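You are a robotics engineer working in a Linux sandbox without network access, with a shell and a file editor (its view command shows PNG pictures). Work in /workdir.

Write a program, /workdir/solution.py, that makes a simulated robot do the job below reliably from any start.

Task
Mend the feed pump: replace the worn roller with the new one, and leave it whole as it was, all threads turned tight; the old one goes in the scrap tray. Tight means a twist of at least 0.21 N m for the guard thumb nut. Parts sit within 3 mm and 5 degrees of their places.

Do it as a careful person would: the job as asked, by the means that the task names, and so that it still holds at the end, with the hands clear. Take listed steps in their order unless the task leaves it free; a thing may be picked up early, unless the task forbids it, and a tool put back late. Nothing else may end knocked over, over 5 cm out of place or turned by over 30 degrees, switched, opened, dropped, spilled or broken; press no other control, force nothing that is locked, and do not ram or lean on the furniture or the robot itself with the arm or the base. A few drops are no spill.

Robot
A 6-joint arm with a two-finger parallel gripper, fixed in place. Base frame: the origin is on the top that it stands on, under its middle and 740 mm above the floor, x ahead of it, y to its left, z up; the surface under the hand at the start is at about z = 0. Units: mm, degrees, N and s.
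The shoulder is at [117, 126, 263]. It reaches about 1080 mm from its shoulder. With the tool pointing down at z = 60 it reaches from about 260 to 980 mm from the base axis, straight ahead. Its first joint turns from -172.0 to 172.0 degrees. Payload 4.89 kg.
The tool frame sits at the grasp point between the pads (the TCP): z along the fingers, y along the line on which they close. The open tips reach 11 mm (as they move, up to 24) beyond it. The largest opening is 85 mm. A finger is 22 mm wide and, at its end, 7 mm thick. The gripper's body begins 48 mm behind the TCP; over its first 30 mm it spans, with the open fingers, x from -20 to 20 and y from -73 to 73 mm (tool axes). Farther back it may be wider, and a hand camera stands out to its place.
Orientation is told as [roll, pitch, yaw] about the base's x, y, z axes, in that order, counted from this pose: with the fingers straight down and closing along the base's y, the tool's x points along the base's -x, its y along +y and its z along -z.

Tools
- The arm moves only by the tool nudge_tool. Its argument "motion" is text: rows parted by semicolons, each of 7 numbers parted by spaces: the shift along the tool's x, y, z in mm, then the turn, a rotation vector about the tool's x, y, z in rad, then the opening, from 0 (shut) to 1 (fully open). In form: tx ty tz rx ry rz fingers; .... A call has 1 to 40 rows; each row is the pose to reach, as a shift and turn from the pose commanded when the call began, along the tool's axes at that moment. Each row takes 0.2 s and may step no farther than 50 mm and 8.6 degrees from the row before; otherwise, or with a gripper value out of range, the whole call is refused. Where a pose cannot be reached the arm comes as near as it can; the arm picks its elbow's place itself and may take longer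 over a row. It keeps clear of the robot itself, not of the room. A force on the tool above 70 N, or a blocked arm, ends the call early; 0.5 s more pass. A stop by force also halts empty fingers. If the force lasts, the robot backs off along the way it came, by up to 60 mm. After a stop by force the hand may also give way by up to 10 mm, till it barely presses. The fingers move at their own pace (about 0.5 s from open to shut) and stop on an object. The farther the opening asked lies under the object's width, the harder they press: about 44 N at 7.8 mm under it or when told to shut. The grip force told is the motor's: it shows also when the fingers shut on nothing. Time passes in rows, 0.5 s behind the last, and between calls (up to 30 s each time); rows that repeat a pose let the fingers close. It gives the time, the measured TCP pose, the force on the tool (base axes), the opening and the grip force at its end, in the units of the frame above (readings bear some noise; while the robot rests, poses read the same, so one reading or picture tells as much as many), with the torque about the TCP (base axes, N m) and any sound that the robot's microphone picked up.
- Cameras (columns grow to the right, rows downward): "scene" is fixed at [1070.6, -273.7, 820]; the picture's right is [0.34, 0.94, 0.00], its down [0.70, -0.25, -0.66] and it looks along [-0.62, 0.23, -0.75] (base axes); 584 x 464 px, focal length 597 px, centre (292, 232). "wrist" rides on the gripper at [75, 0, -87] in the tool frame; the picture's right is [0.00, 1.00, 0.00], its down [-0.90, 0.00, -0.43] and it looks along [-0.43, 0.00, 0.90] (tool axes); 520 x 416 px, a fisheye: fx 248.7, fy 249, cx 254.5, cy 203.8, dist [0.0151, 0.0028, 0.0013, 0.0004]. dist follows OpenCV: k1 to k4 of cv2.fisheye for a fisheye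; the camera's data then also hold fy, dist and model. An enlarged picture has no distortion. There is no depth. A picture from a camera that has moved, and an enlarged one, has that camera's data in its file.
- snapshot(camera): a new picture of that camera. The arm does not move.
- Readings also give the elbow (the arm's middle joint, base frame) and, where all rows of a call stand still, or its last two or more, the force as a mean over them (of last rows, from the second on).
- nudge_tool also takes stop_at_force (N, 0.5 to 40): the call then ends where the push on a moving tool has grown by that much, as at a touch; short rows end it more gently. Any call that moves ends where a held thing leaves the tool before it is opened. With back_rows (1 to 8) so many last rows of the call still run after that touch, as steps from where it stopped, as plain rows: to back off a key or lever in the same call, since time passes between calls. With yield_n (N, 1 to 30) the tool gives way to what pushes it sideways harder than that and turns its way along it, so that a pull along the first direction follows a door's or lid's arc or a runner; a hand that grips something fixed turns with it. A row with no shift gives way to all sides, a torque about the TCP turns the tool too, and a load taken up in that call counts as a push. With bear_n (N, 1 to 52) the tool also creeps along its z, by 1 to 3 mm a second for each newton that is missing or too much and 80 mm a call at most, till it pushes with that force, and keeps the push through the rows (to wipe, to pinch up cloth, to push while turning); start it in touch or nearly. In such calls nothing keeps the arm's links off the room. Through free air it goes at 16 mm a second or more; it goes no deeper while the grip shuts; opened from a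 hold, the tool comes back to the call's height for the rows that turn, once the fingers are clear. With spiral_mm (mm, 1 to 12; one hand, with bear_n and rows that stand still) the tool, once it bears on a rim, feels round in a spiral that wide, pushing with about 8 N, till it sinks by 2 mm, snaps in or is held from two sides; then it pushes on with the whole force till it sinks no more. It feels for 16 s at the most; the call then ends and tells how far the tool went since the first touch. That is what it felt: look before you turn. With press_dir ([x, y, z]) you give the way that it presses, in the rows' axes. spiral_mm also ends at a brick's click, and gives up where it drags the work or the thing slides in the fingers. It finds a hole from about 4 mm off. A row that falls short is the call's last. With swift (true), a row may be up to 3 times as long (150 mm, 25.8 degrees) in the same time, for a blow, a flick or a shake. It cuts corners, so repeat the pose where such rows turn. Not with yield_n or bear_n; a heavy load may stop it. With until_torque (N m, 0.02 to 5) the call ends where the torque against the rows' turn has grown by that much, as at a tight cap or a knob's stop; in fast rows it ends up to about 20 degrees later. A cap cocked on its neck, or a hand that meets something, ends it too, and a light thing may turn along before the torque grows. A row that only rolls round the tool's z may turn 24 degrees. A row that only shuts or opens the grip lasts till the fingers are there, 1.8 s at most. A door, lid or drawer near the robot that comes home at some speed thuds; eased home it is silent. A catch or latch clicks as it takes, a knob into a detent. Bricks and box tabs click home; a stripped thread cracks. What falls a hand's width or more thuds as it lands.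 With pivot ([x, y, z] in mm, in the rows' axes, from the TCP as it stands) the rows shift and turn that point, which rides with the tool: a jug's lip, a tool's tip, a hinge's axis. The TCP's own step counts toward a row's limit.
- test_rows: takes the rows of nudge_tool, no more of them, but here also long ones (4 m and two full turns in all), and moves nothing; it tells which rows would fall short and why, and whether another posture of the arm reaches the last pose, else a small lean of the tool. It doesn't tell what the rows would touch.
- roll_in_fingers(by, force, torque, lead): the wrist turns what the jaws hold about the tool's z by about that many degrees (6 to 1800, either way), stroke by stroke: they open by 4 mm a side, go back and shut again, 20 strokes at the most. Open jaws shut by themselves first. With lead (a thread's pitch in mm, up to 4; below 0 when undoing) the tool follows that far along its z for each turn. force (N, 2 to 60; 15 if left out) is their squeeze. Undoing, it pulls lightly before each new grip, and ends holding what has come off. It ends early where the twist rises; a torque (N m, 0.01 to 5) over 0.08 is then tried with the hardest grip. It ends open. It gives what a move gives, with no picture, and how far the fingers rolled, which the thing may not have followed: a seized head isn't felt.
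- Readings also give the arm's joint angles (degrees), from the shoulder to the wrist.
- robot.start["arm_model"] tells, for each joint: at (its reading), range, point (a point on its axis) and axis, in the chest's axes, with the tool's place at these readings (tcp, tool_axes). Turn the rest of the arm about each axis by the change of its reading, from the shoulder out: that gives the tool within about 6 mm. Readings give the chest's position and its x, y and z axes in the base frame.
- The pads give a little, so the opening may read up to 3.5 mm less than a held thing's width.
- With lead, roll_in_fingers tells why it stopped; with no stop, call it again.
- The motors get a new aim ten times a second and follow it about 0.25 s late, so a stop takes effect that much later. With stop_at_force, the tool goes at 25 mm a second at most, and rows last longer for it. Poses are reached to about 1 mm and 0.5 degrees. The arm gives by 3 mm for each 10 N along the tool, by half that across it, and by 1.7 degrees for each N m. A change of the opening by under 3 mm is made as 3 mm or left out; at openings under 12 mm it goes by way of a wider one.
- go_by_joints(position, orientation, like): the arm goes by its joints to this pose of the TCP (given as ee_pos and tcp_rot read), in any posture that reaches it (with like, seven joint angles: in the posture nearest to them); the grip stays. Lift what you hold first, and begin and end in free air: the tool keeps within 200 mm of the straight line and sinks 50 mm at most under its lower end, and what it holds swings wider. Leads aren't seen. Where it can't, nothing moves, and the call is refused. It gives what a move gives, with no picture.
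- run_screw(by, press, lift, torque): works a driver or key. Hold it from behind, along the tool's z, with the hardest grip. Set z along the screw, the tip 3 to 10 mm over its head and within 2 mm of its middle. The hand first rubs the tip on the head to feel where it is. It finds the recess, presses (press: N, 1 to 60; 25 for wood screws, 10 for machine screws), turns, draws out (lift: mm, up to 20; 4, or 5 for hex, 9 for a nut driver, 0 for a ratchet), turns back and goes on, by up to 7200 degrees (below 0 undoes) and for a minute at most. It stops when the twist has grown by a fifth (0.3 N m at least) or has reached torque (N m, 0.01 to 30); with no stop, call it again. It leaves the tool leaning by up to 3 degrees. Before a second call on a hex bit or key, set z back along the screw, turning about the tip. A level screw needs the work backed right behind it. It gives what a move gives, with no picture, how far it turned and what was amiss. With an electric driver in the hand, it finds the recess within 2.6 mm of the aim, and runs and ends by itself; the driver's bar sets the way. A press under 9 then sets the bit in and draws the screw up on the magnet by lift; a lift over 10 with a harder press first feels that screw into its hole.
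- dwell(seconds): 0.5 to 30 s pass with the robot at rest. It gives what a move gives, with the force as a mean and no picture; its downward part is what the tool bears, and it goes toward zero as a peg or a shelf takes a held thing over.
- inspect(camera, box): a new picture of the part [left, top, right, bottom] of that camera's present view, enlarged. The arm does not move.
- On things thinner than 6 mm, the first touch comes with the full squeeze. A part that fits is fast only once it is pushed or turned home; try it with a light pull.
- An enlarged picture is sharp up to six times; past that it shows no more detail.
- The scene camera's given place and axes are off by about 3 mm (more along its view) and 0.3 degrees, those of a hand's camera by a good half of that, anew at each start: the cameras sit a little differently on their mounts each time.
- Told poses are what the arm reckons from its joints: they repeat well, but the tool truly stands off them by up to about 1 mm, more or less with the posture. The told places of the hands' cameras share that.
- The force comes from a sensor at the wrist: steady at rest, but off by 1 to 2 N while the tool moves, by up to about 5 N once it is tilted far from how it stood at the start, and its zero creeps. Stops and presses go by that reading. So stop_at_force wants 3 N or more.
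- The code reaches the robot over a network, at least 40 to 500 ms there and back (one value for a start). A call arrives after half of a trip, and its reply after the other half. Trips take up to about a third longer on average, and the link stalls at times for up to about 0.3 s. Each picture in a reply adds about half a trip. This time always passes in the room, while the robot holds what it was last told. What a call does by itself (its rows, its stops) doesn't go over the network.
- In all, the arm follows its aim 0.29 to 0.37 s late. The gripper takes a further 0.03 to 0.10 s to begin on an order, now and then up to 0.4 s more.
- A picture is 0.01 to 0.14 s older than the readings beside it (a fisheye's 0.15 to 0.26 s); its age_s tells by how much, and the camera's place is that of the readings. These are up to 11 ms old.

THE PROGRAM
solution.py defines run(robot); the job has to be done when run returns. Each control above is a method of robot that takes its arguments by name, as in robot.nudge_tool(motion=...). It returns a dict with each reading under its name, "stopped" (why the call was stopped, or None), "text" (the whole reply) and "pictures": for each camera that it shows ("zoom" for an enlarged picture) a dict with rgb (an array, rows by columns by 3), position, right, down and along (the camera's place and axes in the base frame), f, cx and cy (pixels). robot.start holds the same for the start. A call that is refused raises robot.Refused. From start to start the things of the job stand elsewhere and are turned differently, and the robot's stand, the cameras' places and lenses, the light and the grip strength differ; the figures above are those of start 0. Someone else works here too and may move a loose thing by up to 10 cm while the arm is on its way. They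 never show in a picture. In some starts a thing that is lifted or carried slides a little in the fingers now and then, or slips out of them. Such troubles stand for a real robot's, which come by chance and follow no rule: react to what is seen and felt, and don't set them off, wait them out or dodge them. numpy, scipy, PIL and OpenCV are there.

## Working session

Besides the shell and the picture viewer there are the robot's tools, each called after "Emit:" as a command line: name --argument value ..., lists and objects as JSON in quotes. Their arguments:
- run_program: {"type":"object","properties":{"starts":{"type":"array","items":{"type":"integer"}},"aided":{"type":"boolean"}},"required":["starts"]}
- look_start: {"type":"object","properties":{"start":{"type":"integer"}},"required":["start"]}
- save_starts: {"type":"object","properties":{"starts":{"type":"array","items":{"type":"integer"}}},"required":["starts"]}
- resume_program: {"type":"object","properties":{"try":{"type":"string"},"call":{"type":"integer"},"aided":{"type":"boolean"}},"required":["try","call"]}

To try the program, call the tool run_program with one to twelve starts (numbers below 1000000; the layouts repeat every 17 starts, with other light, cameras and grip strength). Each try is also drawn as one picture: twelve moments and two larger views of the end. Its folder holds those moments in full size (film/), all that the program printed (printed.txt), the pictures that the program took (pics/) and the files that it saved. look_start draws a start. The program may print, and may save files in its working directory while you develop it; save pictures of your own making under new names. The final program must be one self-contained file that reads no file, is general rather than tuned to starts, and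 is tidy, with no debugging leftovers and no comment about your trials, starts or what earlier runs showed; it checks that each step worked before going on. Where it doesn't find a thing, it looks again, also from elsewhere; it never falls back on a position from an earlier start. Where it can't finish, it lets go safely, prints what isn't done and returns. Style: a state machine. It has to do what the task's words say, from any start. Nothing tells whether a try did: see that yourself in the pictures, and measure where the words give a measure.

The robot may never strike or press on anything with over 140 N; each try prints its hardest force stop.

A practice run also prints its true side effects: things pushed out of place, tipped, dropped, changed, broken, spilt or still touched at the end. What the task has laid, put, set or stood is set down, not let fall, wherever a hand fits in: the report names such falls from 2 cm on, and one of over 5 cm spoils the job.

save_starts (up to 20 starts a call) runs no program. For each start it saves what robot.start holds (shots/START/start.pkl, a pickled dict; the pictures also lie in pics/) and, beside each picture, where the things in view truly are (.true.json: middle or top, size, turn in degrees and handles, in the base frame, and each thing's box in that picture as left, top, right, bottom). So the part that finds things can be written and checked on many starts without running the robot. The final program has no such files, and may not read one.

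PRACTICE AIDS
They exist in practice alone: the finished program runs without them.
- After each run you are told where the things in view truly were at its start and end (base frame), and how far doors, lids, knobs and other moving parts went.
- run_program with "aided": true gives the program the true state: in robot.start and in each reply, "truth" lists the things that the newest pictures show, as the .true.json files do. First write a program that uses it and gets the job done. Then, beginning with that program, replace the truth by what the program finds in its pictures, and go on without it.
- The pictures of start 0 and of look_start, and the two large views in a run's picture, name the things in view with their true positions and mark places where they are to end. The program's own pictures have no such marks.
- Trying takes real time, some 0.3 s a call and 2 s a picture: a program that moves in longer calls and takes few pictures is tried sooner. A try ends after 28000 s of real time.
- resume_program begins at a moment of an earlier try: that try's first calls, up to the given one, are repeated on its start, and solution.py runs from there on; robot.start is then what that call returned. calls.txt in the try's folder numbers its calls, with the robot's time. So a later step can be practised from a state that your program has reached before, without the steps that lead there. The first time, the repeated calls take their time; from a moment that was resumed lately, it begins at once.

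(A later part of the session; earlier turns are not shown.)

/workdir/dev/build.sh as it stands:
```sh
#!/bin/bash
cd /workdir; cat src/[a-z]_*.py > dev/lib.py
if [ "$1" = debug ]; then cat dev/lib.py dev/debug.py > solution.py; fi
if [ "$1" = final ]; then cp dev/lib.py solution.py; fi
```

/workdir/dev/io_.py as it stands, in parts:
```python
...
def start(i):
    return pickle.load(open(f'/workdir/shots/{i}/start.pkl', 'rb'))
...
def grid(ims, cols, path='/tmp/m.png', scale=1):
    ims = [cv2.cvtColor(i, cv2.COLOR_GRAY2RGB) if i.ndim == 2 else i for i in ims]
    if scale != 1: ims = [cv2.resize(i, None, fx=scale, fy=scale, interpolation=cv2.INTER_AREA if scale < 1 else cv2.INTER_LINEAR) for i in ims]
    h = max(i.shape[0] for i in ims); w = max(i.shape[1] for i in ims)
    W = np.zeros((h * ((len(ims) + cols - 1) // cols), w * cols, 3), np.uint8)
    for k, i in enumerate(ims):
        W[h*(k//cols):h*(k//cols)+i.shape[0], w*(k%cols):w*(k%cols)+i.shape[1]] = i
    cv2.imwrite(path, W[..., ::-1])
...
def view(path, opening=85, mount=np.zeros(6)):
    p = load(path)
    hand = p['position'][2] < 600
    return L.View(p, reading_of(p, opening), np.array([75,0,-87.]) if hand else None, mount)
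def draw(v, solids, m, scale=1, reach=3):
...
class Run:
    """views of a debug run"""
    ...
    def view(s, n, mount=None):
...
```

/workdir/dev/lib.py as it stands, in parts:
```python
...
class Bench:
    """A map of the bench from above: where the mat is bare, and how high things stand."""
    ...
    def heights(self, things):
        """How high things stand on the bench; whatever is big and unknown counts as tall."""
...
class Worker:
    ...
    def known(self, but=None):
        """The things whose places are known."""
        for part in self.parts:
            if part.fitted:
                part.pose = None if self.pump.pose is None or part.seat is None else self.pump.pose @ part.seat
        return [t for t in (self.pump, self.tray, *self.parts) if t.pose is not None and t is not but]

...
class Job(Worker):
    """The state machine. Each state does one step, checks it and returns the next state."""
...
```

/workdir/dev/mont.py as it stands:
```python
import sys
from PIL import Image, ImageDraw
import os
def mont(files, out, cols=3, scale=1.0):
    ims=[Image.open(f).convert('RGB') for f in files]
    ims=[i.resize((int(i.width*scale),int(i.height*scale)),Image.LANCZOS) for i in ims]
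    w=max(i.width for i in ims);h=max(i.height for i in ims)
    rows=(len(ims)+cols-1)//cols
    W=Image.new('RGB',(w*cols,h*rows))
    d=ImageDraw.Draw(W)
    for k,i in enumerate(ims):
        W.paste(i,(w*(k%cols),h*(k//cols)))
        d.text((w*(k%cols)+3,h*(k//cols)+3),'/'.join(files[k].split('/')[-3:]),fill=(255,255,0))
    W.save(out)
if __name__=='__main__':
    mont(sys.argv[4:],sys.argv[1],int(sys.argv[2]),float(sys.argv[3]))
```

```bash
cd /workdir; ls runs/013_start0 | grep -v fit_; awk '/STATE scrap/{f=1} f{print}' runs/013_start1/log.txt | cut -c1-175 | sed 's/^ *//' | head -190
```

```text
calls.txt
dbg.pkl
film
film.png
log.txt
pics
printed.txt
solution.py
STATE scrap worn roller c112 cpu 10
truth rn roller[515, -290, 111]/-8/0
c114 t273 n9  p[652.2, -433.0, 192.4] r[-0.1, -0.1, -35.9] F[-0.6, 0.5, 0.4] Tz -0.01 w19.2 j6 -11 
truth rn roller[652, -432, 167]/-6/0
fit#29 tray pic115 match 1.00 seen 0.86 p [ 652.8 -436.4    0. ] yaw 159.3 tilt 0.0 moved [-0.1 -1.   0. ] 
c116 t275 n4  p[652.7, -437.1, 93.4] r[-0.1, -0.1, -35.9] F[0.0, -0.2, 0.8] Tz 0.00 w19.2 j6 -11 
truth rn roller[653, -436, 67]/-6/0
fit#30 worn pic117 match 0.76 seen 0.58 p [ 652.4 -437.1   54.2] yaw -35.7 tilt 0.0 moved [ 0.1 -0.1 -0.2] 
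c118 t277 n2  p[653.1, -437.0, 55.4] r[-0.1, -0.1, -35.9] F[-0.3, -0.1, 0.8] Tz 0.00 w19.2 j6 -11 
c119 t280 n7 {'stop_at_force': 4} p[653.2, -436.9, 43.1] r[-0.1, -0.1, -35.9] F[-0.1, 0.1, 1.9] Tz -0.02 w19.2 j6 -11 stopped in row 7: FORCE; LINE
c120 t281 n1  p[653.2, -436.8, 43.1] r[-0.1, -0.1, -35.9] F[-0.4, 0.5, 1.1] Tz -0.01 w31.8 j6 -11 
c121 t282 n2  p[652.8, -436.8, 72.5] r[-0.1, -0.1, -35.9] F[0.3, -0.3, 0.3] Tz 0.00 w31.8 j6 -11 
STATE fetch new roller c121 cpu 10
truth rn roller[653, -436, 17]/-7/0
c123 t286 n11  p[386.5, -435.1, 191.9] r[-0.1, -0.1, -59.9] F[-0.1, 0.2, 0.7] Tz 0.00 w34.6 j6 -7 
fit#31 roller pic125 match 0.91 seen 1.00 p [ 387.4 -438.1    0. ] yaw -0.0 tilt 0.0 moved [0.  0.4 0. ] 
c126 t290 n6  p[387.8, -438.8, 55.7] r[-0.1, -0.1, -59.9] F[-0.8, 0.1, 0.1] Tz 0.00 w34.6 j6 -8 
fit#32 roller pic127 match 0.85 seen 1.00 p [ 387.  -437.7    0. ] yaw -0.0 tilt 0.0 moved [0.1 0.  0. ] 
c128 t292 n2  p[386.8, -438.5, 55.7] r[-0.1, -0.1, -59.9] F[-0.6, -0.1, 0.8] Tz 0.00 w34.6 j6 -8 
c129 t293 n4 {'stop_at_force': 6} p[387.0, -438.4, 38.1] r[-0.2, -0.1, -59.9] F[0.1, 0.1, 0.9] Tz 0.01 w34.6 j6 -8 
c130 t295 n1  p[387.0, -438.3, 38.1] r[-0.1, -0.1, -59.9] F[-0.2, 0.5, 0.8] Tz 0.00 w18.5 j6 -8 
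STATE slip_on new roller c130 cpu 10
truth roller[387, -438, 13]/142/0
c132 t299 n11  p[517.0, -290.6, 191.8] r[0.2, 0.0, -37.0] F[-0.8, -0.3, 0.4] Tz -0.01 w18.5 j6 -10 
truth roller[516, -290, 167]/164/0
fit#33 body pic133 match 0.92 seen 0.89 p [ 499.2 -277.6    0. ] yaw -7.0 tilt 0.0 moved [-0.4 -0.1  0. ] 
c134 t301 n2  p[516.3, -291.6, 143.8] r[0.1, 0.1, -37.1] F[-0.4, 0.0, 0.7] Tz 0.01 w18.5 j6 -10 
truth roller[516, -291, 119]/164/0
fit#34 roller pic135 match 0.65 seen 0.57 p [ 516.  -291.3  105.7] yaw 22.8 tilt 0.3 moved [-0.1 -0.1 -0. ] 
fit#35 roller pic135 match 0.64 seen 0.57 p [ 516.2 -291.4  105.4] yaw 22.8 tilt 0.3 moved [-1.9  1.2  2.7] 
fit#36 roller pic135 match 0.41 seen 0.57 p [ 518.6 -293.    99.2] yaw 22.8 tilt 0.3 moved [ 0.5 -0.1 -0.5] 
fit#37 roller pic135 match 0.20 seen 0.63 p [ 517.3 -293.3   96.6] yaw 22.8 tilt 0.3 moved [-0.1 -0.6 -0.1] 
fit#38 roller pic135 match 0.64 seen 0.56 p [ 515.8 -291.2  105.9] yaw 22.8 tilt 0.3 moved [ 2.1 -1.4 -2.8] 
fit#39 body pic136 match 0.92 seen 0.79 p [ 499.2 -277.8    0. ] yaw -7.0 tilt 0.0 moved [-0.  -0.2  0. ] 
c137 t304 n2  p[516.3, -291.6, 135.4] r[0.1, 0.0, -37.1] F[-0.5, 0.0, 0.7] Tz 0.01 w18.5 j6 -10 
c138 t305 n2  p[515.9, -290.7, 135.6] r[0.1, 0.0, -37.1] F[-0.2, 0.2, 0.3] Tz -0.01 w18.5 j6 -10 
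c139 t309 n14 {'stop_at_force': 5} p[516.5, -291.0, 98.2] r[0.1, 0.0, -37.1] F[-0.3, -0.2, 1.8] Tz 0.01 w18.5 j6 -10 stopped in row 14: FORCE; LINE
c140 t310 n1  p[516.4, -290.9, 98.1] r[0.1, 0.1, -37.1] F[0.1, -0.1, 1.3] Tz 0.01 w32.5 j6 -10 
c141 t312 n2  p[516.2, -291.0, 128.1] r[0.1, 0.0, -37.1] F[-0.3, 0.3, 0.5] Tz -0.01 w32.5 j6 -10 
STATE check_seat new roller c141 cpu 11
truth roller[516, -290, 73]/165/0
fit#40 roller pic142 match 0.73 seen 1.00 p [ 515.8 -290.6   59.8] yaw -37.0 tilt 0.0 moved [ 0.1  0.  -0.2] 
STATE fetch spider c142 cpu 11
c144 t316 n9  p[354.2, -235.5, 192.0] r[-0.2, 0.1, 0.4] F[0.1, 0.3, 0.3] Tz 0.01 w32.5 j6 -60 
fit#41 spider pic146 match 0.93 seen 1.00 p [ 354.3 -235.     0. ] yaw -29.4 tilt 0.0 moved [0.2 0.1 0. ] 
c147 t320 n6  p[354.3, -235.9, 51.3] r[-0.2, 0.2, 0.4] F[-0.7, 0.0, 1.2] Tz 0.00 w32.5 j6 -60 
fit#42 spider pic148 match 0.87 seen 0.72 p [ 354.3 -235.1    0. ] yaw -29.4 tilt 0.0 moved [-0.  -0.1  0. ] 
c149 t322 n2  p[354.3, -235.8, 51.2] r[-0.2, 0.1, 0.4] F[-0.7, 0.3, 0.9] Tz 0.01 w32.5 j6 -60 
c150 t324 n4 {'stop_at_force': 6} p[354.4, -235.9, 34.6] r[-0.2, 0.1, 0.4] F[-0.5, -0.1, 1.2] Tz 0.01 w32.5 j6 -60 
c151 t325 n1  p[354.3, -235.7, 34.5] r[-0.2, 0.1, 0.4] F[-0.5, 0.2, 0.7] Tz 0.01 w17.8 j6 -60 
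STATE slip_on spider c151 cpu 12
truth or spider[357, -231, 11]/-29/0
c153 t329 n10  p[499.3, -278.4, 192.1] r[-0.2, -0.1, 22.9] F[-0.9, 0.0, 0.1] Tz -0.03 w17.8 j6 -70 
truth or spider[500, -273, 169]/-7/0
fit#43 body pic154 match 0.88 seen 0.76 p [ 499.4 -277.6    0. ] yaw -7.0 tilt 0.0 moved [0.3 0.2 0. ] 
c155 t331 n3  p[499.0, -278.6, 140.7] r[-0.2, 0.0, 22.9] F[-0.2, 0.0, 0.9] Tz 0.02 w17.8 j6 -70 
truth or spider[500, -273, 117]/-7/0
fit#44 spider pic156 match 0.90 seen 0.40 p [ 499.1 -278.7  106.2] yaw -6.7 tilt 0.1 moved [ 0.  -0.  -0.1] 
truth or spider[500, -273, 118]/-7/0
fit#45 body pic157 match 0.86 seen 0.65 p [ 499.1 -277.7    0. ] yaw -7.1 tilt 0.0 moved [-0.4 -0.1  0. ] 
c158 t334 n2  p[499.2, -278.6, 132.3] r[-0.2, 0.0, 22.4] F[-0.5, 0.3, 0.8] Tz 0.02 w17.8 j6 -70 
c159 t335 n2  p[499.0, -277.5, 132.4] r[-0.2, 0.0, 22.4] F[-0.4, 0.4, 0.6] Tz 0.02 w17.8 j6 -70 
c160 t337 n5 {'stop_at_force': 5} p[498.9, -277.5, 120.3] r[-0.2, 0.0, 22.4] F[-0.4, -0.1, 2.0] Tz 0.02 w17.8 j6 -70 stopped in row 5: FORCE; LINE
c161 t339 n1  p[498.9, -277.5, 120.3] r[-0.2, 0.0, 22.4] F[-0.4, 0.0, 1.5] Tz 0.02 w30.4 j6 -70 
c162 t340 n2  p[498.9, -277.5, 150.5] r[-0.2, 0.0, 22.4] F[-0.4, 0.3, 0.1] Tz -0.03 w30.4 j6 -70 
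STATE check_seat spider c162 cpu 12
fit#46 spider pic163 match 0.95 seen 0.80 p [ 499.2 -277.7   86.1] yaw -7.3 tilt 0.0 moved [-0.1 -0.   0.1] 
STATE fetch guard c163 cpu 13
c165 t344 n7  p[462.4, -126.8, 192.2] r[0.0, -0.1, 0.0] F[-0.3, -0.1, 0.4] Tz 0.02 w27.6 j6 -36 
fit#47 handle pic167 match 1.00 seen 1.00 p [ 462.8 -125.9    0. ] yaw -0.3 tilt 0.0 moved [-0.5 -0.4  0. ] 
c168 t347 n6  p[462.7, -126.7, 55.0] r[0.1, -0.1, 0.0] F[-0.3, 0.4, 0.4] Tz 0.02 w27.6 j6 -36 
fit#48 handle pic169 match 1.00 seen 0.76 p [ 462.5 -126.9    0. ] yaw -0.3 tilt 0.0 moved [0.1 0.1 0. ] 
c170 t350 n2  p[463.0, -127.6, 55.2] r[0.1, -0.1, -0.5] F[-0.1, 0.3, 0.4] Tz 0.00 w27.6 j6 -36 
c171 t351 n2  p[463.0, -127.6, 55.2] r[0.1, -0.1, -0.5] F[-0.2, 0.2, 0.4] Tz 0.00 w27.6 j6 -36 
c172 t353 n4 {'stop_at_force': 6} p[462.1, -127.6, 35.3] r[0.1, -0.1, -0.5] F[0.0, 0.5, 0.7] Tz 0.01 w27.6 j6 -36 
c173 t354 n1  p[462.1, -127.6, 35.3] r[0.1, -0.1, -0.5] F[0.3, 0.0, 1.7] Tz 0.00 w14.0 j6 -36 
STATE slip_on guard c173 cpu 13
truth tor guard[462, -127, 13]/0/0
c175 t358 n10  p[498.8, -278.3, 191.9] r[-0.2, -0.1, -7.1] F[-0.6, 0.4, -0.3] Tz 0.03 w14.0 j6 -40 
truth tor guard[499, -278, 169]/-7/0
fit#49 body pic176 match 0.75 seen 0.79 p [ 499.2 -277.5    0. ] yaw -7.0 tilt 0.0 moved [0.1 0.2 0. ] 
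c177 t360 n2  p[498.7, -278.3, 184.6] r[-0.1, -0.1, -7.1] F[-0.2, 0.3, -0.6] Tz 0.01 w14.0 j6 -40 
truth tor guard[499, -278, 162]/-7/0
fit#50 handle pic178 match 1.00 seen 0.49 p [ 498.8 -278.6  149.2] yaw -7.1 tilt 0.2 moved [-0.2 -0.2 -0.1] 
fit#51 body pic179 match 0.77 seen 0.79 p [ 499.2 -277.7    0. ] yaw -7.0 tilt 0.0 moved [ 0.  -0.2  0. ] 
c180 t363 n2  p[498.7, -278.3, 176.5] r[-0.1, -0.1, -7.1] F[-0.7, -0.1, -0.2] Tz 0.01 w14.0 j6 -40 
c181 t364 n2  p[500.0, -278.2, 176.5] r[-0.1, -0.1, -7.1] F[-0.5, -0.3, 0.3] Tz 0.03 w14.0 j6 -40 
c182 t368 n11 {'stop_at_force': 5} p[499.6, -277.9, 147.3] r[-0.1, -0.1, -7.1] F[-0.9, 0.6, 0.9] Tz 0.03 w14.0 j6 -40 stopped in row 11: FORCE; LINE
c183 t369 n1  p[499.6, -277.9, 147.2] r[-0.1, -0.1, -7.1] F[-0.5, 0.0, 0.7] Tz 0.02 w25.9 j6 -40 
c184 t371 n2  p[499.3, -277.6, 177.1] r[-0.1, -0.1, -7.1] F[-0.7, -0.6, 0.5] Tz -0.02 w25.9 j6 -40 
STATE check_seat guard c184 cpu 14
truth tor guard[500, -278, 125]/-7/0
fit#52 handle pic185 match 0.99 seen 0.76 p [ 499.8 -278.   111.8] yaw -7.1 tilt 0.0 moved [-0.2  0.1 -0.2] 
STATE fetch thumb nut 1 c185 cpu 14
c187 t375 n10  p[461.2, -403.6, 191.9] r[0.0, 0.2, 72.6] F[-0.6, 0.4, 0.5] Tz 0.01 w43.0 j6 -131 
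fit#53 nut pic189 match 0.69 seen 1.00 p [ 462.5 -402.4    0. ] yaw -77.5 tilt 0.0 moved [0.5 0.2 0. ] 
c190 t378 n7  p[462.8, -402.9, 45.8] r[0.0, 0.0, 72.5] F[-0.5, 0.2, 0.8] Tz 0.02 w43.0 j6 -131 
fit#54 nut pic191 match 0.72 seen 1.00 p [ 462.3 -402.9    0. ] yaw -77.5 tilt 0.0 moved [0.  0.1 0. ] 
c192 t381 n2  p[463.0, -403.7, 45.9] r[0.0, 0.0, 72.5] F[-0.1, 0.3, 0.9] Tz 0.02 w43.0 j6 -131 
c193 t382 n2  p[461.6, -403.1, 46.1] r[0.0, 0.0, 72.5] F[-0.2, 0.0, 0.9] Tz 0.01 w43.0 j6 -131 
c194 t384 n4 {'stop_at_force': 6} p[461.7, -403.3, 26.8] r[0.0, 0.0, 72.5] F[-0.9, 0.1, 1.1] Tz 0.02 w43.0 j6 -131 
c195 t386 n1  p[461.8, -403.3, 27.0] r[-0.1, 0.0, 72.5] F[-0.8, 0.1, 0.9] Tz 0.02 w28.0 j6 -131 
STATE slip_on thumb nut 1 c195 cpu 14
c196 t389 n11  p[434.0, -270.8, 191.9] r[-0.2, 0.1, 109.1] F[-0.5, -0.2, 0.6] Tz 0.00 w28.0 j6 -162 
truth thumb nut[434, -270, 173]/85/1
fit#55 body pic197 match 0.74 seen 0.94 p [ 499.7 -277.4    0. ] yaw -7.2 tilt 0.0 moved [-0.4  0.3  0. ] 
c198 t392 n2  p[434.3, -270.3, 175.6] r[-0.2, 0.1, 109.1] F[-0.4, 0.1, 0.6] Tz 0.01 w28.0 j6 -162 
truth thumb nut[434, -270, 157]/85/1
fit#56 nut pic199 match 0.88 seen 0.64 p [ 434.4 -269.8  148.5] yaw -40.9 tilt 0.1 moved [ 0.1  0.  -0.1] 
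fit#57 body pic200 match 0.77 seen 0.91 p [ 499.4 -277.5    0. ] yaw -7.3 tilt 0.0 moved [-0.3 -0.1  0. ] 
c201 t394 n2  p[433.9, -270.5, 168.3] r[-0.2, 0.2, 109.1] F[-0.6, 0.1, 0.7] Tz 0.01 w28.0 j6 -162 
c202 t396 n2  p[434.0, -270.4, 168.3] r[-0.2, 0.1, 109.1] F[-0.7, 0.0, 0.6] Tz 0.01 w28.0 j6 -162 
c203 t398 n9 {'stop_at_force': 5} p[433.5, -269.8, 154.2] r[-0.3, 0.1, 109.1] F[-0.5, -0.8, 1.4] Tz 0.00 w28.0 j6 -162 stopped in row 7: FORCE; LINE
STATE screw_on thumb nut 1 c203 cpu 15
c204 t400 n2  p[433.6, -269.9, 154.2] r[-0.1, 0.0, 109.1] F[-2.2, -0.7, 1.7] Tz -0.01 w28.0 j6 -162 
c205 t404 n15 {'until_torque': 0.12} p[433.8, -269.8, 152.9] r[0.0, -0.1, 145.5] F[-0.6, 0.2, 0.7] Tz 0.05 w28.0 j6 162 
c206 t410 n19  p[433.6, -269.9, 152.7] r[0.0, -0.1, 109.4] F[-2.3, -1.0, 1.5] Tz -0.01 w29.0 j6 -162 
c207 t415 n15 {'until_torque': 0.12} p[433.2, -269.2, 151.4] r[-0.2, 0.0, 145.1] F[-1.7, 3.6, 0.9] Tz 0.05 w28.0 j6 162 
c208 t420 n19  p[434.0, -270.2, 151.7] r[0.0, -0.2, 109.4] F[-0.4, 0.2, 0.6] Tz 0.00 w29.0 j6 -162 
c209 t425 n15 {'until_torque': 0.12} p[434.0, -269.8, 150.5] r[-0.3, 0.1, 145.4] F[-1.1, -0.6, 0.6] Tz 0.04 w29.0 j6 162 
c210 t431 n19  p[433.7, -270.0, 150.7] r[0.0, -0.1, 109.5] F[-2.2, -1.4, 1.8] Tz -0.01 w30.1 j6 -162 
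c211 t436 n15 {'until_torque': 0.12} p[433.9, -270.0, 149.1] r[0.0, 0.2, 145.5] F[-1.5, -0.9, 0.6] Tz 0.04 w30.1 j6 162 
c212 t442 n19  p[433.6, -270.1, 148.8] r[0.0, 0.1, 109.3] F[-2.6, -1.0, 1.1] Tz 0.00 w29.7 j6 -162 
c213 t446 n15 {'until_torque': 0.12} p[434.0, -269.7, 148.0] r[-0.3, 0.0, 145.3] F[-0.9, -0.8, 0.8] Tz 0.04 w29.7 j6 162 
c214 t452 n19  p[433.7, -269.7, 148.4] r[0.1, 0.1, 109.2] F[-3.1, -0.4, 1.5] Tz -0.02 w29.0 j6 -162 
c215 t456 n15 {'until_torque': 0.12} p[433.8, -269.6, 147.5] r[-0.1, 0.2, 145.6] F[-1.3, -0.9, 0.8] Tz 0.04 w28.7 j6 162 
c216 t462 n19  p[433.8, -269.5, 147.9] r[0.2, -0.1, 109.3] F[-1.9, 0.1, 0.9] Tz 0.03 w27.6 j6 -162 
c217 t467 n27 {'until_torque': 0.12} p[433.6, -268.9, 147.2] r[0.1, 0.3, -123.7] F[-2.1, 2.0, 1.2] Tz -0.24 w27.6 j6 71 stopped in row 22: the torque grew by the amount as
STATE tighten thumb nut 1 c217 cpu 15
c218 t468 n1  p[433.6, -268.9, 147.1] r[0.1, 0.3, -127.8] F[-0.4, 0.1, 0.8] Tz 0.36 w27.6 j6 75 
c219 t469 n1  p[433.6, -268.9, 147.1] r[0.1, 0.3, -130.7] F[-0.4, -0.9, 0.4] Tz 0.42 w27.6 j6 78 
>> the thumb nut 1 is tight: 0.42 N m
c220 t471 n1  p[433.6, -268.9, 147.0] r[0.1, 0.3, -131.4] F[-0.4, 0.1, 0.5] Tz 0.00 w40.9 j6 78 
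c221 t472 n2  p[433.3, -268.7, 177.4] r[0.1, 0.3, -131.4] F[-0.4, -0.1, 0.4] Tz 0.01 w40.9 j6 78 
STATE check_seat thumb nut 1 c221 cpu 15
truth roller[516, -290, 73]/164/0 thumb nut[433, -269, 128]/72/0 tor guard[500, -277, 125]/-7/0
fit#58 nut pic222 match 0.87 seen 1.00 p [ 433.5 -268.7  120.7] yaw -7.3 tilt 0.0 moved [0.2 0.2 0.7] 
STATE fetch thumb nut 2 c222 cpu 15
c224 t477 n13  p[354.9, -356.5, 191.9] r[0.1, 0.0, 19.1] F[0.1, 0.0, 0.3] Tz 0.01 w43.8 j6 -86 
fit#59 nut pic226 match 0.75 seen 1.00 p [ 353.6 -354.7    0. ] yaw -131.9 tilt 0.0 moved [ 0.1 -0.1  0. ] 
c227 t481 n7  p[355.3, -356.8, 46.2] r[0.1, 0.0, 19.1] F[-0.3, 0.3, 0.7] Tz 0.02 w43.8 j6 -86 
fit#60 nut pic228 match 0.83 seen 1.00 p [ 353.4 -354.7    0. ] yaw -131.9 tilt 0.0 moved [0.1 0.  0. ] 
c229 t483 n2  p[355.3, -356.7, 46.3] r[0.1, 0.1, 19.1] F[-0.4, 0.1, 0.8] Tz 0.02 w43.8 j6 -86 
c230 t484 n2  p[353.7, -355.2, 46.0] r[0.1, 0.0, 19.1] F[-0.1, 0.1, 0.5] Tz 0.01 w43.8 j6 -86 
c231 t486 n4 {'stop_at_force': 6} p[353.8, -355.5, 26.4] r[0.1, 0.1, 19.1] F[-0.7, 0.2, 0.7] Tz 0.03 w43.8 j6 -86 
c232 t487 n1  p[353.7, -355.4, 26.5] r[0.1, 0.1, 19.1] F[-0.6, 0.4, 1.2] Tz 0.05 w30.1 j6 -86 
STATE slip_on thumb nut 2 c232 cpu 15
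c233 t492 n15  p[565.4, -282.8, 191.8] r[0.0, 0.1, 120.1] F[-0.4, -0.3, 0.4] Tz 0.01 w30.1 j6 -163 
truth thumb nut[565, -283, 173]/73/1
fit#61 body pic234 match 0.91 seen 0.59 p [ 499.2 -277.1    0. ] yaw -7.1 tilt 0.0 moved [-0.2 -0.3  0. ] 
c235 t494 n2  p[565.0, -282.4, 175.7] r[0.0, 0.1, 120.5] F[-0.2, 0.1, 0.4] Tz 0.02 w30.1 j6 -163 
truth thumb nut[565, -282, 158]/73/1
fit#62 nut pic236 match 0.90 seen 0.69 p [ 565.3 -282.4  149.5] yaw -30.5 tilt 0.1 moved [ 0.2 -0.2  0.2] 
fit#63 body pic237 match 0.75 seen 0.52 p [ 499.  -277.5    0. ] yaw -6.9 tilt 0.0 moved [-0.2  0.3  0. ] 
c238 t496 n2  p[565.0, -282.5, 167.7] r[0.0, 0.1, 120.5] F[-0.1, -0.4, 0.5] Tz 0.01 w30.1 j6 -163 
c239 t498 n2  p[564.5, -284.7, 167.5] r[0.0, 0.1, 120.5] F[-0.3, 0.1, 0.4] Tz 0.03 w30.1 j6 -163 
c240 t500 n9 {'stop_at_force': 5} p[564.1, -285.0, 161.6] r[0.0, 0.1, 120.5] F[-1.0, -0.6, -0.1] Tz 0.00 w30.1 j6 -163 stopped in row 5: FORCE; LINE
truth thumb nut[564, -285, 144]/73/1
fit#64 nut pic241 match 0.92 seen 0.69 p [ 564.3 -285.   135.3] yaw -30.5 tilt 0.1 moved [-0.1 -0.  -0. ] 
c242 t502 n2 {'stop_at_force': 15} p[564.0, -284.2, 167.8] r[0.0, 0.1, 120.5] F[-0.5, -0.1, 0.2] Tz 0.01 w30.1 j6 -163 
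c243 t503 n2  p[565.4, -282.5, 167.9] r[0.0, 0.1, 120.5] F[-0.6, -0.1, 0.1] Tz 0.01 w30.1 j6 -163 
c244 t505 n2  p[566.2, -284.6, 168.1] r[0.0, 0.1, 120.5] F[-0.4, 0.3, 0.1] Tz 0.02 w30.1 j6 -163 
c245 t506 n9 {'stop_at_force': 5} p[566.3, -284.4, 163.3] r[0.0, 0.1, 120.5] F[0.1, 0.0, 1.3] Tz 0.03 w30.1 j6 -163 stopped in row 4: FORCE; LINE
truth thumb nut[566, -284, 145]/73/1
fit#65 nut pic246 match 0.90 seen 0.69 p [ 566.5 -284.5  137.1] yaw -30.5 tilt 0.1 moved [ 0.  -0.   0.1] 
c247 t508 n1 {'stop_at_force': 15} p[566.2, -284.1, 167.3] r[0.0, 0.1, 120.5] F[-0.3, 0.1, -0.1] Tz 0.01 w30.1 j6 -163 
c248 t510 n2  p[565.0, -281.5, 167.1] r[0.0, 0.1, 120.5] F[-0.1, -0.2, 0.3] Tz 0.01 w30.1 j6 -163 
c249 t511 n2  p[564.9, -283.3, 167.3] r[0.0, 0.1, 120.5] F[-0.1, 0.0, 0.2] Tz 0.02 w30.1 j6 -163 
c250 t513 n9 {'stop_at_force': 5} p[565.4, -283.1, 163.4] r[0.0, 0.1, 120.5] F[-0.4, -0.2, 0.8] Tz 0.04 w30.1 j6 -163 stopped in row 4: FORCE; LINE
truth thumb nut[565, -283, 145]/73/1
fit#66 nut pic251 match 0.90 seen 0.69 p [ 565.6 -283.1  137.2] yaw -30.5 tilt 0.1 moved [-0.  0.  0.] 
c252 t515 n1 {'stop_at_force': 15} p[565.5, -283.1, 167.1] r[0.0, 0.1, 120.5] F[-0.7, -0.1, 0.4] Tz 0.02 w30.1 j6 -163 
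c253 t516 n2  p[563.5, -281.7, 167.2] r[0.0, 0.1, 120.5] F[-0.3, 0.0, 0.2] Tz 0.00 w30.1 j6 -163 
c254 t518 n2  p[564.2, -283.1, 167.0] r[0.0, 0.1, 120.5] F[-0.1, -0.4, -0.1] Tz 0.02 w30.1 j6 -163 
c255 t520 n8 {'stop_at_force': 5} p[564.4, -283.3, 163.1] r[0.0, 0.1, 120.5] F[-0.2, -0.2, 0.9] Tz 0.03 w30.1 j6 -163 stopped in row 4: FORCE; LINE
truth thumb nut[564, -283, 145]/73/0
fit#67 nut pic256 match 0.90 seen 0.69 p [ 564.6 -283.3  137. ] yaw -30.5 tilt 0.1 moved [0.  0.  0.1] 
c257 t521 n1 {'stop_at_force': 15} p[564.3, -283.0, 167.1] r[0.0, 0.1, 120.5] F[-0.3, 0.5, 0.1] Tz 0.02 w30.1 j6 -163 
c258 t523 n2  p[563.0, -282.6, 167.1] r[0.0, 0.1, 120.5] F[-0.1, -0.2, -0.2] Tz 0.00 w30.1 j6 -163 
c259 t524 n2  p[563.7, -284.4, 167.0] r[0.0, 0.1, 120.5] F[-0.3, 0.1, -0.2] Tz 0.00 w30.1 j6 -163 
c260 t526 n8 {'stop_at_force': 5} p[564.1, -285.2, 153.8] r[0.0, 0.2, 120.5] F[-0.4, -0.4, 1.2] Tz 0.00 w30.1 j6 -163 stopped in row 7: FORCE; LINE
STATE screw_on thumb nut 2 c260 cpu 16
c261 t528 n2  p[564.1, -285.2, 153.8] r[0.0, 0.3, 120.5] F[1.3, -3.2, -0.2] Tz 0.03 w30.1 j6 -163 
c262 t532 n15 {'until_torque': 0.12} p[564.2, -285.3, 152.3] r[0.0, 0.2, 156.2] F[1.5, -3.6, -0.2] Tz 0.06 w30.1 j6 161 
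c263 t538 n19  p[563.4, -283.8, 153.0] r[0.3, -0.1, 120.4] F[-5.3, -2.5, 0.9] Tz 0.04 w29.0 j6 -163 
c264 t543 n15 {'until_torque': 0.12} p[564.0, -284.9, 151.2] r[0.0, -0.1, 156.2] F[-5.8, -7.9, 0.9] Tz 0.04 w28.0 j6 161 
c265 t550 n19  p[563.7, -283.7, 151.1] r[0.2, -0.1, 120.2] F[-4.3, -3.2, 0.4] Tz 0.02 w28.0 j6 -163 
c266 t555 n15 {'until_torque': 0.12} p[563.4, -283.9, 149.9] r[-0.1, -0.2, 156.4] F[-5.1, -3.9, 0.9] Tz 0.04 w28.0 j6 161 
c267 t561 n19  p[564.2, -283.5, 149.8] r[0.0, -0.1, 120.3] F[-3.5, -1.7, 1.2] Tz 0.01 w29.0 j6 -163 
c268 t566 n15 {'until_torque': 0.12} p[564.4, -284.2, 148.2] r[0.1, -0.1, 156.2] F[-2.2, -4.7, 0.3] Tz 0.04 w28.0 j6 161 
```

View /workdir/runs/013_start1/film.png

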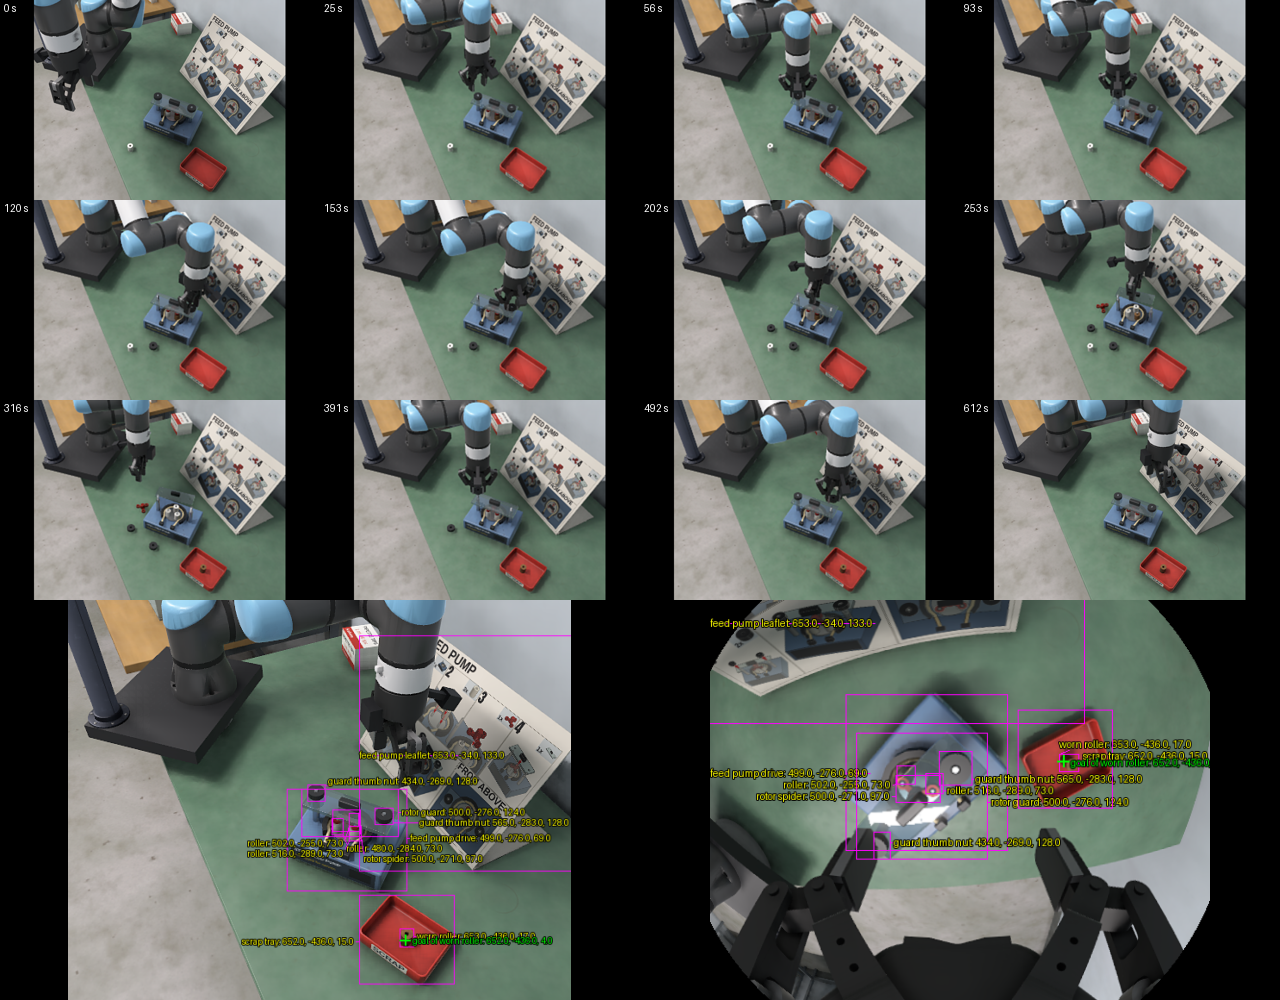

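```bash
cd /workdir; awk '/STATE fetch guard/{f=1} f{print}' runs/013_start3/log.txt | cut -c1-200 | sed 's/^ *//' | head -30; grep -n "truth.*guard" runs/013_start3/log.txt | cut -c1-150 | tail -5; echo; awk '/STATE fetch new/{f=1} f{print}' runs/013_start0/log.txt | cut -c1-175 | sed 's/^ *//' | head -64;  echo; awk '/STATE fetch spider/{f=1} f{print}' runs/013_start5/log.txt | cut -c1-175 | sed 's/^ *//' | head -14; for s in 0 1 3 5; do python - <<E
import re
seen={}
for l in open('runs/013_start$s/log.txt'):
    if 'STATE' in l: st=l.strip()
E
done
```

```text
STATE fetch guard c164 cpu 12
c166 t294 n10  p[725.8, -256.1, 191.2] r[-0.1, 0.3, 0.0] F[-0.9, -0.7, -0.5] Tz -0.02 w27.6 j6 -32 
fit#47 handle pic168 match 1.00 seen 0.98 p [ 726.4 -257.1    0. ] yaw -0.1 tilt 0.0 moved [ 0.2 -0.1  0. ] 
c169 t296 n6  p[725.9, -256.4, 54.0] r[-0.1, 0.2, 0.1] F[-0.3, -0.4, 0.2] Tz -0.01 w27.6 j6 -32 
truth tor guard[676, -304, 13]/0/0
fit#48 handle pic170 match 0.19 seen 0.68 p [ 731. -256.    0.] yaw 0.6 tilt 0.0 moved [1.  0.3 0. ] 
>> the guard is not where it was
STATE find_again guard c170 cpu 13
c171 t299 n11  p[698.5, -215.1, 379.1] r[-0.2, -0.1, -19.6] F[0.2, -0.8, -0.7] Tz -0.02 w85.2 j6 -10 
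fit#49 handle pic173 match 0.21 seen 0.96 p [ 828.5 -394.2    0. ] yaw 90.1 tilt 0.0 moved [-0.3 -0.3  0. ] 
fit#50 handle pic173 match 0.28 seen 1.00 p [ 830.4 -379.8   -0.2] yaw -179.9 tilt 0.0 moved [-1.6 -0.4 -0.2] 
fit#51 handle pic174 match 0.07 seen 1.00 p [ 690.9 -290.8    0.2] yaw 83.0 tilt 0.0 moved [-0.2 -0.3  0.2] 
fit#52 handle pic174 match 1.00 seen 1.00 p [ 676.4 -304.    -0.9] yaw -179.9 tilt 0.0 moved [-0.2 -0.7 -0.9] 
STATE fetch guard c174 cpu 14
>> the fingers cannot get at the guard
STATE fetch guard c174 cpu 14
>> the fingers cannot get at the guard
STATE give_up guard c174 cpu 14
>> NOT DONE: the guard is not fitted
>> NOT DONE: the thumb nut 1 is not fitted
>> NOT DONE: the thumb nut 2 is not fitted
91:      truth tor guard[410, -202, 154]/-4/0
93:      truth tor guard[726, -257, 169]/0/0
95:      truth tor guard[726, -257, 53]/0/0
102:      truth tor guard[726, -257, 13]/0/0
204:      truth tor guard[676, -304, 13]/0/0

STATE fetch new roller c121 cpu 10
truth rn roller[722, 2, 17]/50/0
c123 t255 n17  p[217.6, -200.6, 191.9] r[-0.2, 24.0, -30.3] F[-0.3, 0.3, 0.2] Tz 0.05 w34.3 j6 -36 
fit#36 roller pic125 match 0.88 seen 1.00 p [ 218.3 -200.2    0. ] yaw -0.0 tilt 0.0 moved [0.  0.7 0. ] 
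c126 t257 n6  p[234.1, -209.4, 54.9] r[-0.2, 24.1, -30.3] F[-0.7, 0.1, 0.9] Tz 0.02 w34.3 j6 -34 
truth roller[233, -142, 13]/14/0
fit#37 roller pic127 match 0.00 seen 1.00 p [ 220.1 -203.4    0. ] yaw -0.0 tilt 0.0 moved [-0.2  0.   0. ] 
>> the new roller is not where it was
STATE find_again new roller c127 cpu 10
c128 t261 n13  p[277.5, -214.4, 379.9] r[0.2, 0.1, -42.4] F[0.1, 0.2, 0.0] Tz 0.01 w85.3 j6 -28 
fit#38 roller pic130 match 0.70 seen 1.00 p [ 233.6 -142.1   -0.5] yaw -0.0 tilt 0.0 moved [ 0.3  0.3 -0.5] 
STATE fetch new roller c130 cpu 11
c156 t269 n6  p[233.1, -142.2, 192.2] r[0.1, 23.9, -30.0] F[-0.5, 0.1, 0.7] Tz 0.01 w33.7 j6 -29 
fit#39 roller pic158 match 0.83 seen 1.00 p [ 232.8 -142.6    0. ] yaw -0.0 tilt 0.0 moved [0.2 0.5 0. ] 
c159 t271 n6  p[248.1, -151.9, 54.4] r[0.1, 23.9, -30.1] F[-0.6, 0.1, 0.3] Tz 0.03 w33.7 j6 -28 
fit#40 roller pic160 match 0.75 seen 1.00 p [ 232.5 -142.5    0. ] yaw -0.0 tilt 0.0 moved [-0.   0.1  0. ] 
c161 t273 n2  p[248.2, -152.0, 54.4] r[0.1, 23.9, -30.1] F[-0.3, 0.1, 0.2] Tz 0.03 w33.7 j6 -28 
c162 t275 n7 {'stop_at_force': 6} p[237.5, -145.7, 27.5] r[0.1, 23.9, -30.1] F[-0.2, -0.2, 0.9] Tz 0.01 w33.7 j6 -29 
c163 t276 n1  p[237.5, -145.7, 27.5] r[0.1, 23.9, -30.1] F[-0.2, -0.2, 1.3] Tz -0.01 w20.1 j6 -29 
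STATE park new roller c163 cpu 12
truth roller[232, -142, 13]/14/0
c165 t280 n15  p[653.4, -166.0, 191.9] r[0.2, 18.9, -89.9] F[-0.9, 0.4, -1.3] Tz -0.06 w20.1 j6 54 
truth roller[654, -161, 176]/-46/5
c167 t282 n4  p[653.4, -165.8, 68.7] r[0.2, 18.9, -89.9] F[-0.8, 0.3, -0.3] Tz -0.04 w20.1 j6 54 
truth roller[653, -161, 53]/-46/5
fit#41 roller pic168 match 0.92 seen 0.66 p [ 653.2 -162.5   39.6] yaw -59.9 tilt 5.0 moved [-0.1 -0.5 -1.2] 
c169 t284 n2  p[653.9, -166.4, 42.1] r[0.2, 18.9, -89.9] F[-0.4, 0.4, -0.4] Tz -0.02 w20.1 j6 54 
c170 t286 n7 {'stop_at_force': 4} p[653.7, -166.2, 29.3] r[0.2, 18.9, -89.9] F[-0.9, 0.6, 0.1] Tz -0.05 w20.1 j6 54 stopped in row 7: FORCE; LINE
c171 t287 n1  p[653.7, -166.2, 29.3] r[0.2, 18.9, -89.9] F[-1.0, 0.7, -0.3] Tz -0.06 w31.6 j6 54 
c172 t288 n2  p[653.9, -166.1, 59.3] r[0.2, 18.9, -89.9] F[-0.8, 0.0, -1.1] Tz -0.08 w31.6 j6 54 
STATE fetch new roller c172 cpu 12
truth roller[654, -162, 13]/-45/0
c174 t292 n10  p[653.2, -163.2, 192.3] r[0.2, 0.0, -75.0] F[0.4, 0.1, -0.1] Tz 0.02 w34.7 j6 47 
fit#42 roller pic176 match 0.83 seen 1.00 p [ 653.4 -162.9    0. ] yaw -59.9 tilt 0.0 moved [-0.1  0.1  0. ] 
c177 t294 n6  p[653.2, -163.2, 55.8] r[0.2, 0.0, -75.0] F[-0.3, 0.2, 0.3] Tz 0.03 w34.7 j6 47 
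fit#43 roller pic178 match 0.78 seen 1.00 p [ 653.6 -162.9    0. ] yaw -59.9 tilt 0.0 moved [-0.1  0.2  0. ] 
c179 t296 n2  p[653.1, -163.1, 55.9] r[0.2, 0.0, -75.0] F[-0.2, 0.2, 0.2] Tz 0.03 w34.7 j6 47 
c180 t297 n4 {'stop_at_force': 6} p[652.9, -163.4, 38.7] r[0.2, 0.0, -75.0] F[-0.2, 0.2, 0.4] Tz 0.03 w34.7 j6 47 
c181 t299 n1  p[652.9, -163.3, 38.7] r[0.2, 0.0, -75.0] F[-0.2, 0.0, 0.7] Tz 0.03 w18.7 j6 47 
STATE slip_on new roller c181 cpu 13
truth roller[653, -163, 13]/-55/0
c183 t302 n14  p[490.4, -38.1, 192.0] r[0.2, 0.2, -157.8] F[0.4, -0.5, 0.2] Tz 0.01 w18.7 j6 135 
truth roller[490, -38, 166]/-137/0
fit#44 body pic184 match 0.76 seen 0.69 p [471.5 -45.6   0. ] yaw 52.3 tilt 0.0 moved [-0.1 -0.   0. ] 
c185 t304 n2  p[489.8, -38.1, 144.6] r[0.0, 0.0, -157.7] F[0.5, 0.2, 0.5] Tz 0.03 w18.7 j6 135 
truth roller[490, -38, 119]/-137/1
fit#45 roller pic186 match 0.57 seen 0.56 p [489.5 -37.9 106.1] yaw -142.6 tilt 0.2 moved [0.3 0.2 0.2] 
fit#46 roller pic186 match 0.53 seen 0.57 p [487.4 -38.7 103.5] yaw -142.6 tilt 0.2 moved [0.3 0.3 0.5] 
fit#47 roller pic186 match 0.19 seen 0.59 p [486.5 -39.4  99.4] yaw -142.6 tilt 0.2 moved [-0.5 -0.3 -0.5] 
fit#48 roller pic186 match 0.06 seen 0.77 p [489.9 -35.7  96.6] yaw -142.6 tilt 0.2 moved [-0.1  0.  -0.3] 
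fit#49 roller pic186 match 0.53 seen 0.56 p [490.4 -37.4 107.2] yaw -142.6 tilt 0.2 moved [-1.2 -0.5 -1.7] 
truth roller[490, -37, 119]/-137/1
fit#50 body pic187 match 0.83 seen 0.58 p [471.4 -45.8   0. ] yaw 52.3 tilt 0.0 moved [-0.1 -0.2  0. ] 
c188 t306 n2  p[490.9, -38.2, 136.0] r[0.0, 0.0, -157.7] F[-0.2, 0.2, 0.1] Tz 0.04 w18.7 j6 135 
c189 t310 n14 {'stop_at_force': 5} p[491.4, -38.1, 98.3] r[0.0, 0.0, -157.7] F[0.3, 0.0, 1.0] Tz 0.03 w18.7 j6 135 stopped in row 14: FORCE; LINE
c190 t311 n1  p[491.4, -38.1, 98.3] r[0.0, 0.0, -157.7] F[0.1, -0.1, 0.2] Tz 0.03 w31.6 j6 135 
c191 t312 n2  p[490.5, -37.8, 128.5] r[0.0, 0.0, -157.7] F[0.2, 0.1, -0.3] Tz 0.00 w31.6 j6 135 
STATE check_seat new roller c191 cpu 13
truth roller[491, -38, 73]/-137/0
fit#51 roller pic192 match 0.52 seen 1.00 p [491.  -38.   59.7] yaw 22.3 tilt 0.0 moved [-0.2  0.  -0.3] 
STATE fetch spider c192 cpu 13
c194 t317 n17  p[353.1, -150.2, 192.0] r[0.1, 0.0, 45.0] F[0.2, 0.1, -0.1] Tz 0.02 w31.6 j6 -96 
fit#52 spider pic196 match 0.83 seen 1.00 p [ 353.4 -150.     0. ] yaw 15.2 tilt 0.0 moved [0.6 0.2 0. ] 
c197 t320 n6  p[353.2, -150.0, 51.6] r[0.2, 0.0, 44.9] F[0.4, 0.1, 0.0] Tz 0.03 w31.6 j6 -96 

STATE fetch spider c162 cpu 11
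c164 t323 n8  p[354.5, -198.4, 192.3] r[0.2, 0.2, -45.2] F[-0.6, -0.3, 0.5] Tz -0.01 w32.3 j6 -11 
fit#55 spider pic166 match 0.92 seen 1.00 p [ 354.  -198.9    0. ] yaw -75.0 tilt 0.0 moved [-0.3  0.7  0. ] 
c167 t326 n6  p[353.8, -198.8, 51.6] r[0.1, 0.3, -45.3] F[-0.7, -0.3, 0.0] Tz 0.01 w32.3 j6 -11 
truth or spider[319, -159, 11]/-75/0
fit#56 spider pic168 match 0.00 seen 0.77 p [ 350.9 -195.6    0. ] yaw -79.2 tilt 0.0 moved [-0.   0.2  0. ] 
>> the spider is not where it was
STATE find_again spider c168 cpu 12
c169 t330 n10  p[333.5, -153.4, 380.0] r[0.0, -0.1, -29.3] F[-1.0, -0.6, 0.3] Tz -0.02 w85.1 j6 -25 
fit#57 spider pic171 match 0.71 seen 1.00 p [ 314.2 -161.3   -1.5] yaw 45.0 tilt 0.0 moved [-0.3  0.2 -1.5] 
STATE fetch spider c171 cpu 13
c173 t333 n5  p[314.8, -161.2, 192.0] r[-0.2, -0.1, -45.1] F[-1.3, -0.5, 0.7] Tz 0.00 w32.3 j6 -14 
fit#58 spider pic175 match 0.92 seen 1.00 p [ 314.  -160.9    0. ] yaw 44.9 tilt 0.0 moved [-0.2  0.4  0. ] 
c176 t336 n6  p[313.9, -160.5, 51.8] r[-0.2, 0.0, -45.1] F[-0.8, -1.1, 0.8] Tz 0.01 w32.3 j6 -14 
```

```bash
cd /workdir; dev/build.sh; cat >> dev/io_.py <<'E'
class Fake:
    class Refused(Exception): pass
    def __init__(s, start): s.start = start
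    def test_rows(s, motion): return {'text': 'every row is in reach'}
def thaw(R, call, layout):
    name, z = R.dbg['saves'][call]
    job = L.Job(Fake(start(layout)))
    by = {t.name: t for t in [job.pump, job.tray, *job.parts]}
    for n, d in z['things'].items():
        for k, v in d.items(): setattr(by[n], k, v)
    job.to_remove = [by[n] for n in z['remove']]; job.to_fit = [by[n] for n in z['fit']]
    job.part = by.get(z['part']); job.in_hand = z['in_hand']
    job.arm.aim, job.arm.opening, job.arm.mount = z['aim'], z['opening'], z['mount']
    n = np.prod(L.Bench.SHAPE)
    job.bench.bare = np.unpackbits(z['bare'])[:n].reshape(L.Bench.SHAPE).astype(bool)
    job.bench.taken = np.unpackbits(z['taken'])[:n].reshape(L.Bench.SHAPE).astype(bool)
    return job
def benchmap(job, but=None):
    h = job.bench.heights(job.known(but))
    im = np.zeros(h.shape + (3,), np.uint8)
    im[job.bench.bare] = (0, 110, 0); im[job.bench.taken] = (70, 70, 70)
    im[h > 0] = (200, 200, 0); im[h > 29] = (255, 120, 0); im[h > 50] = (0, 0, 255); im[h > 200] = (255, 0, 0)
    return np.ascontiguousarray(im[::-1][170:620, 60:400])
E
cat > /tmp/t1.py <<'E'
import sys; sys.path.insert(0,'/workdir/dev')
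from io_ import *
R=Run('/workdir/runs/013_start3')
a=thaw(R,164,3); b=thaw(R,174,3)
grid([benchmap(a,a.guard),benchmap(b,b.guard),draw(R.view(172),None,None)],3)
E
python /tmp/t1.py
```

```text
(no output)
```

View /tmp/m.png

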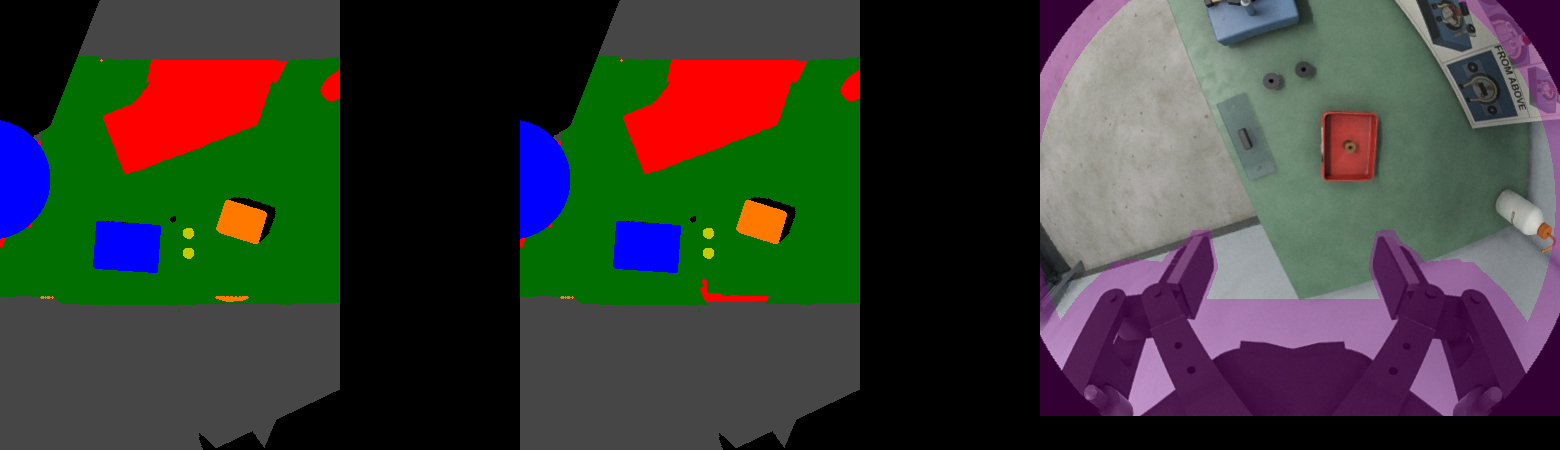

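```bash
cd /workdir; cd runs; python ../dev/mont.py /tmp/m.png 4 0.7 013_start0/fit_045.jpg 013_start0/fit_051.jpg 013_start1/fit_034.jpg 013_start1/fit_040.jpg 013_start1/fit_053.jpg 013_start1/fit_054.jpg 013_start0/fit_038.jpg 013_start1/fit_057.jpg
```

```text
(no output)
```

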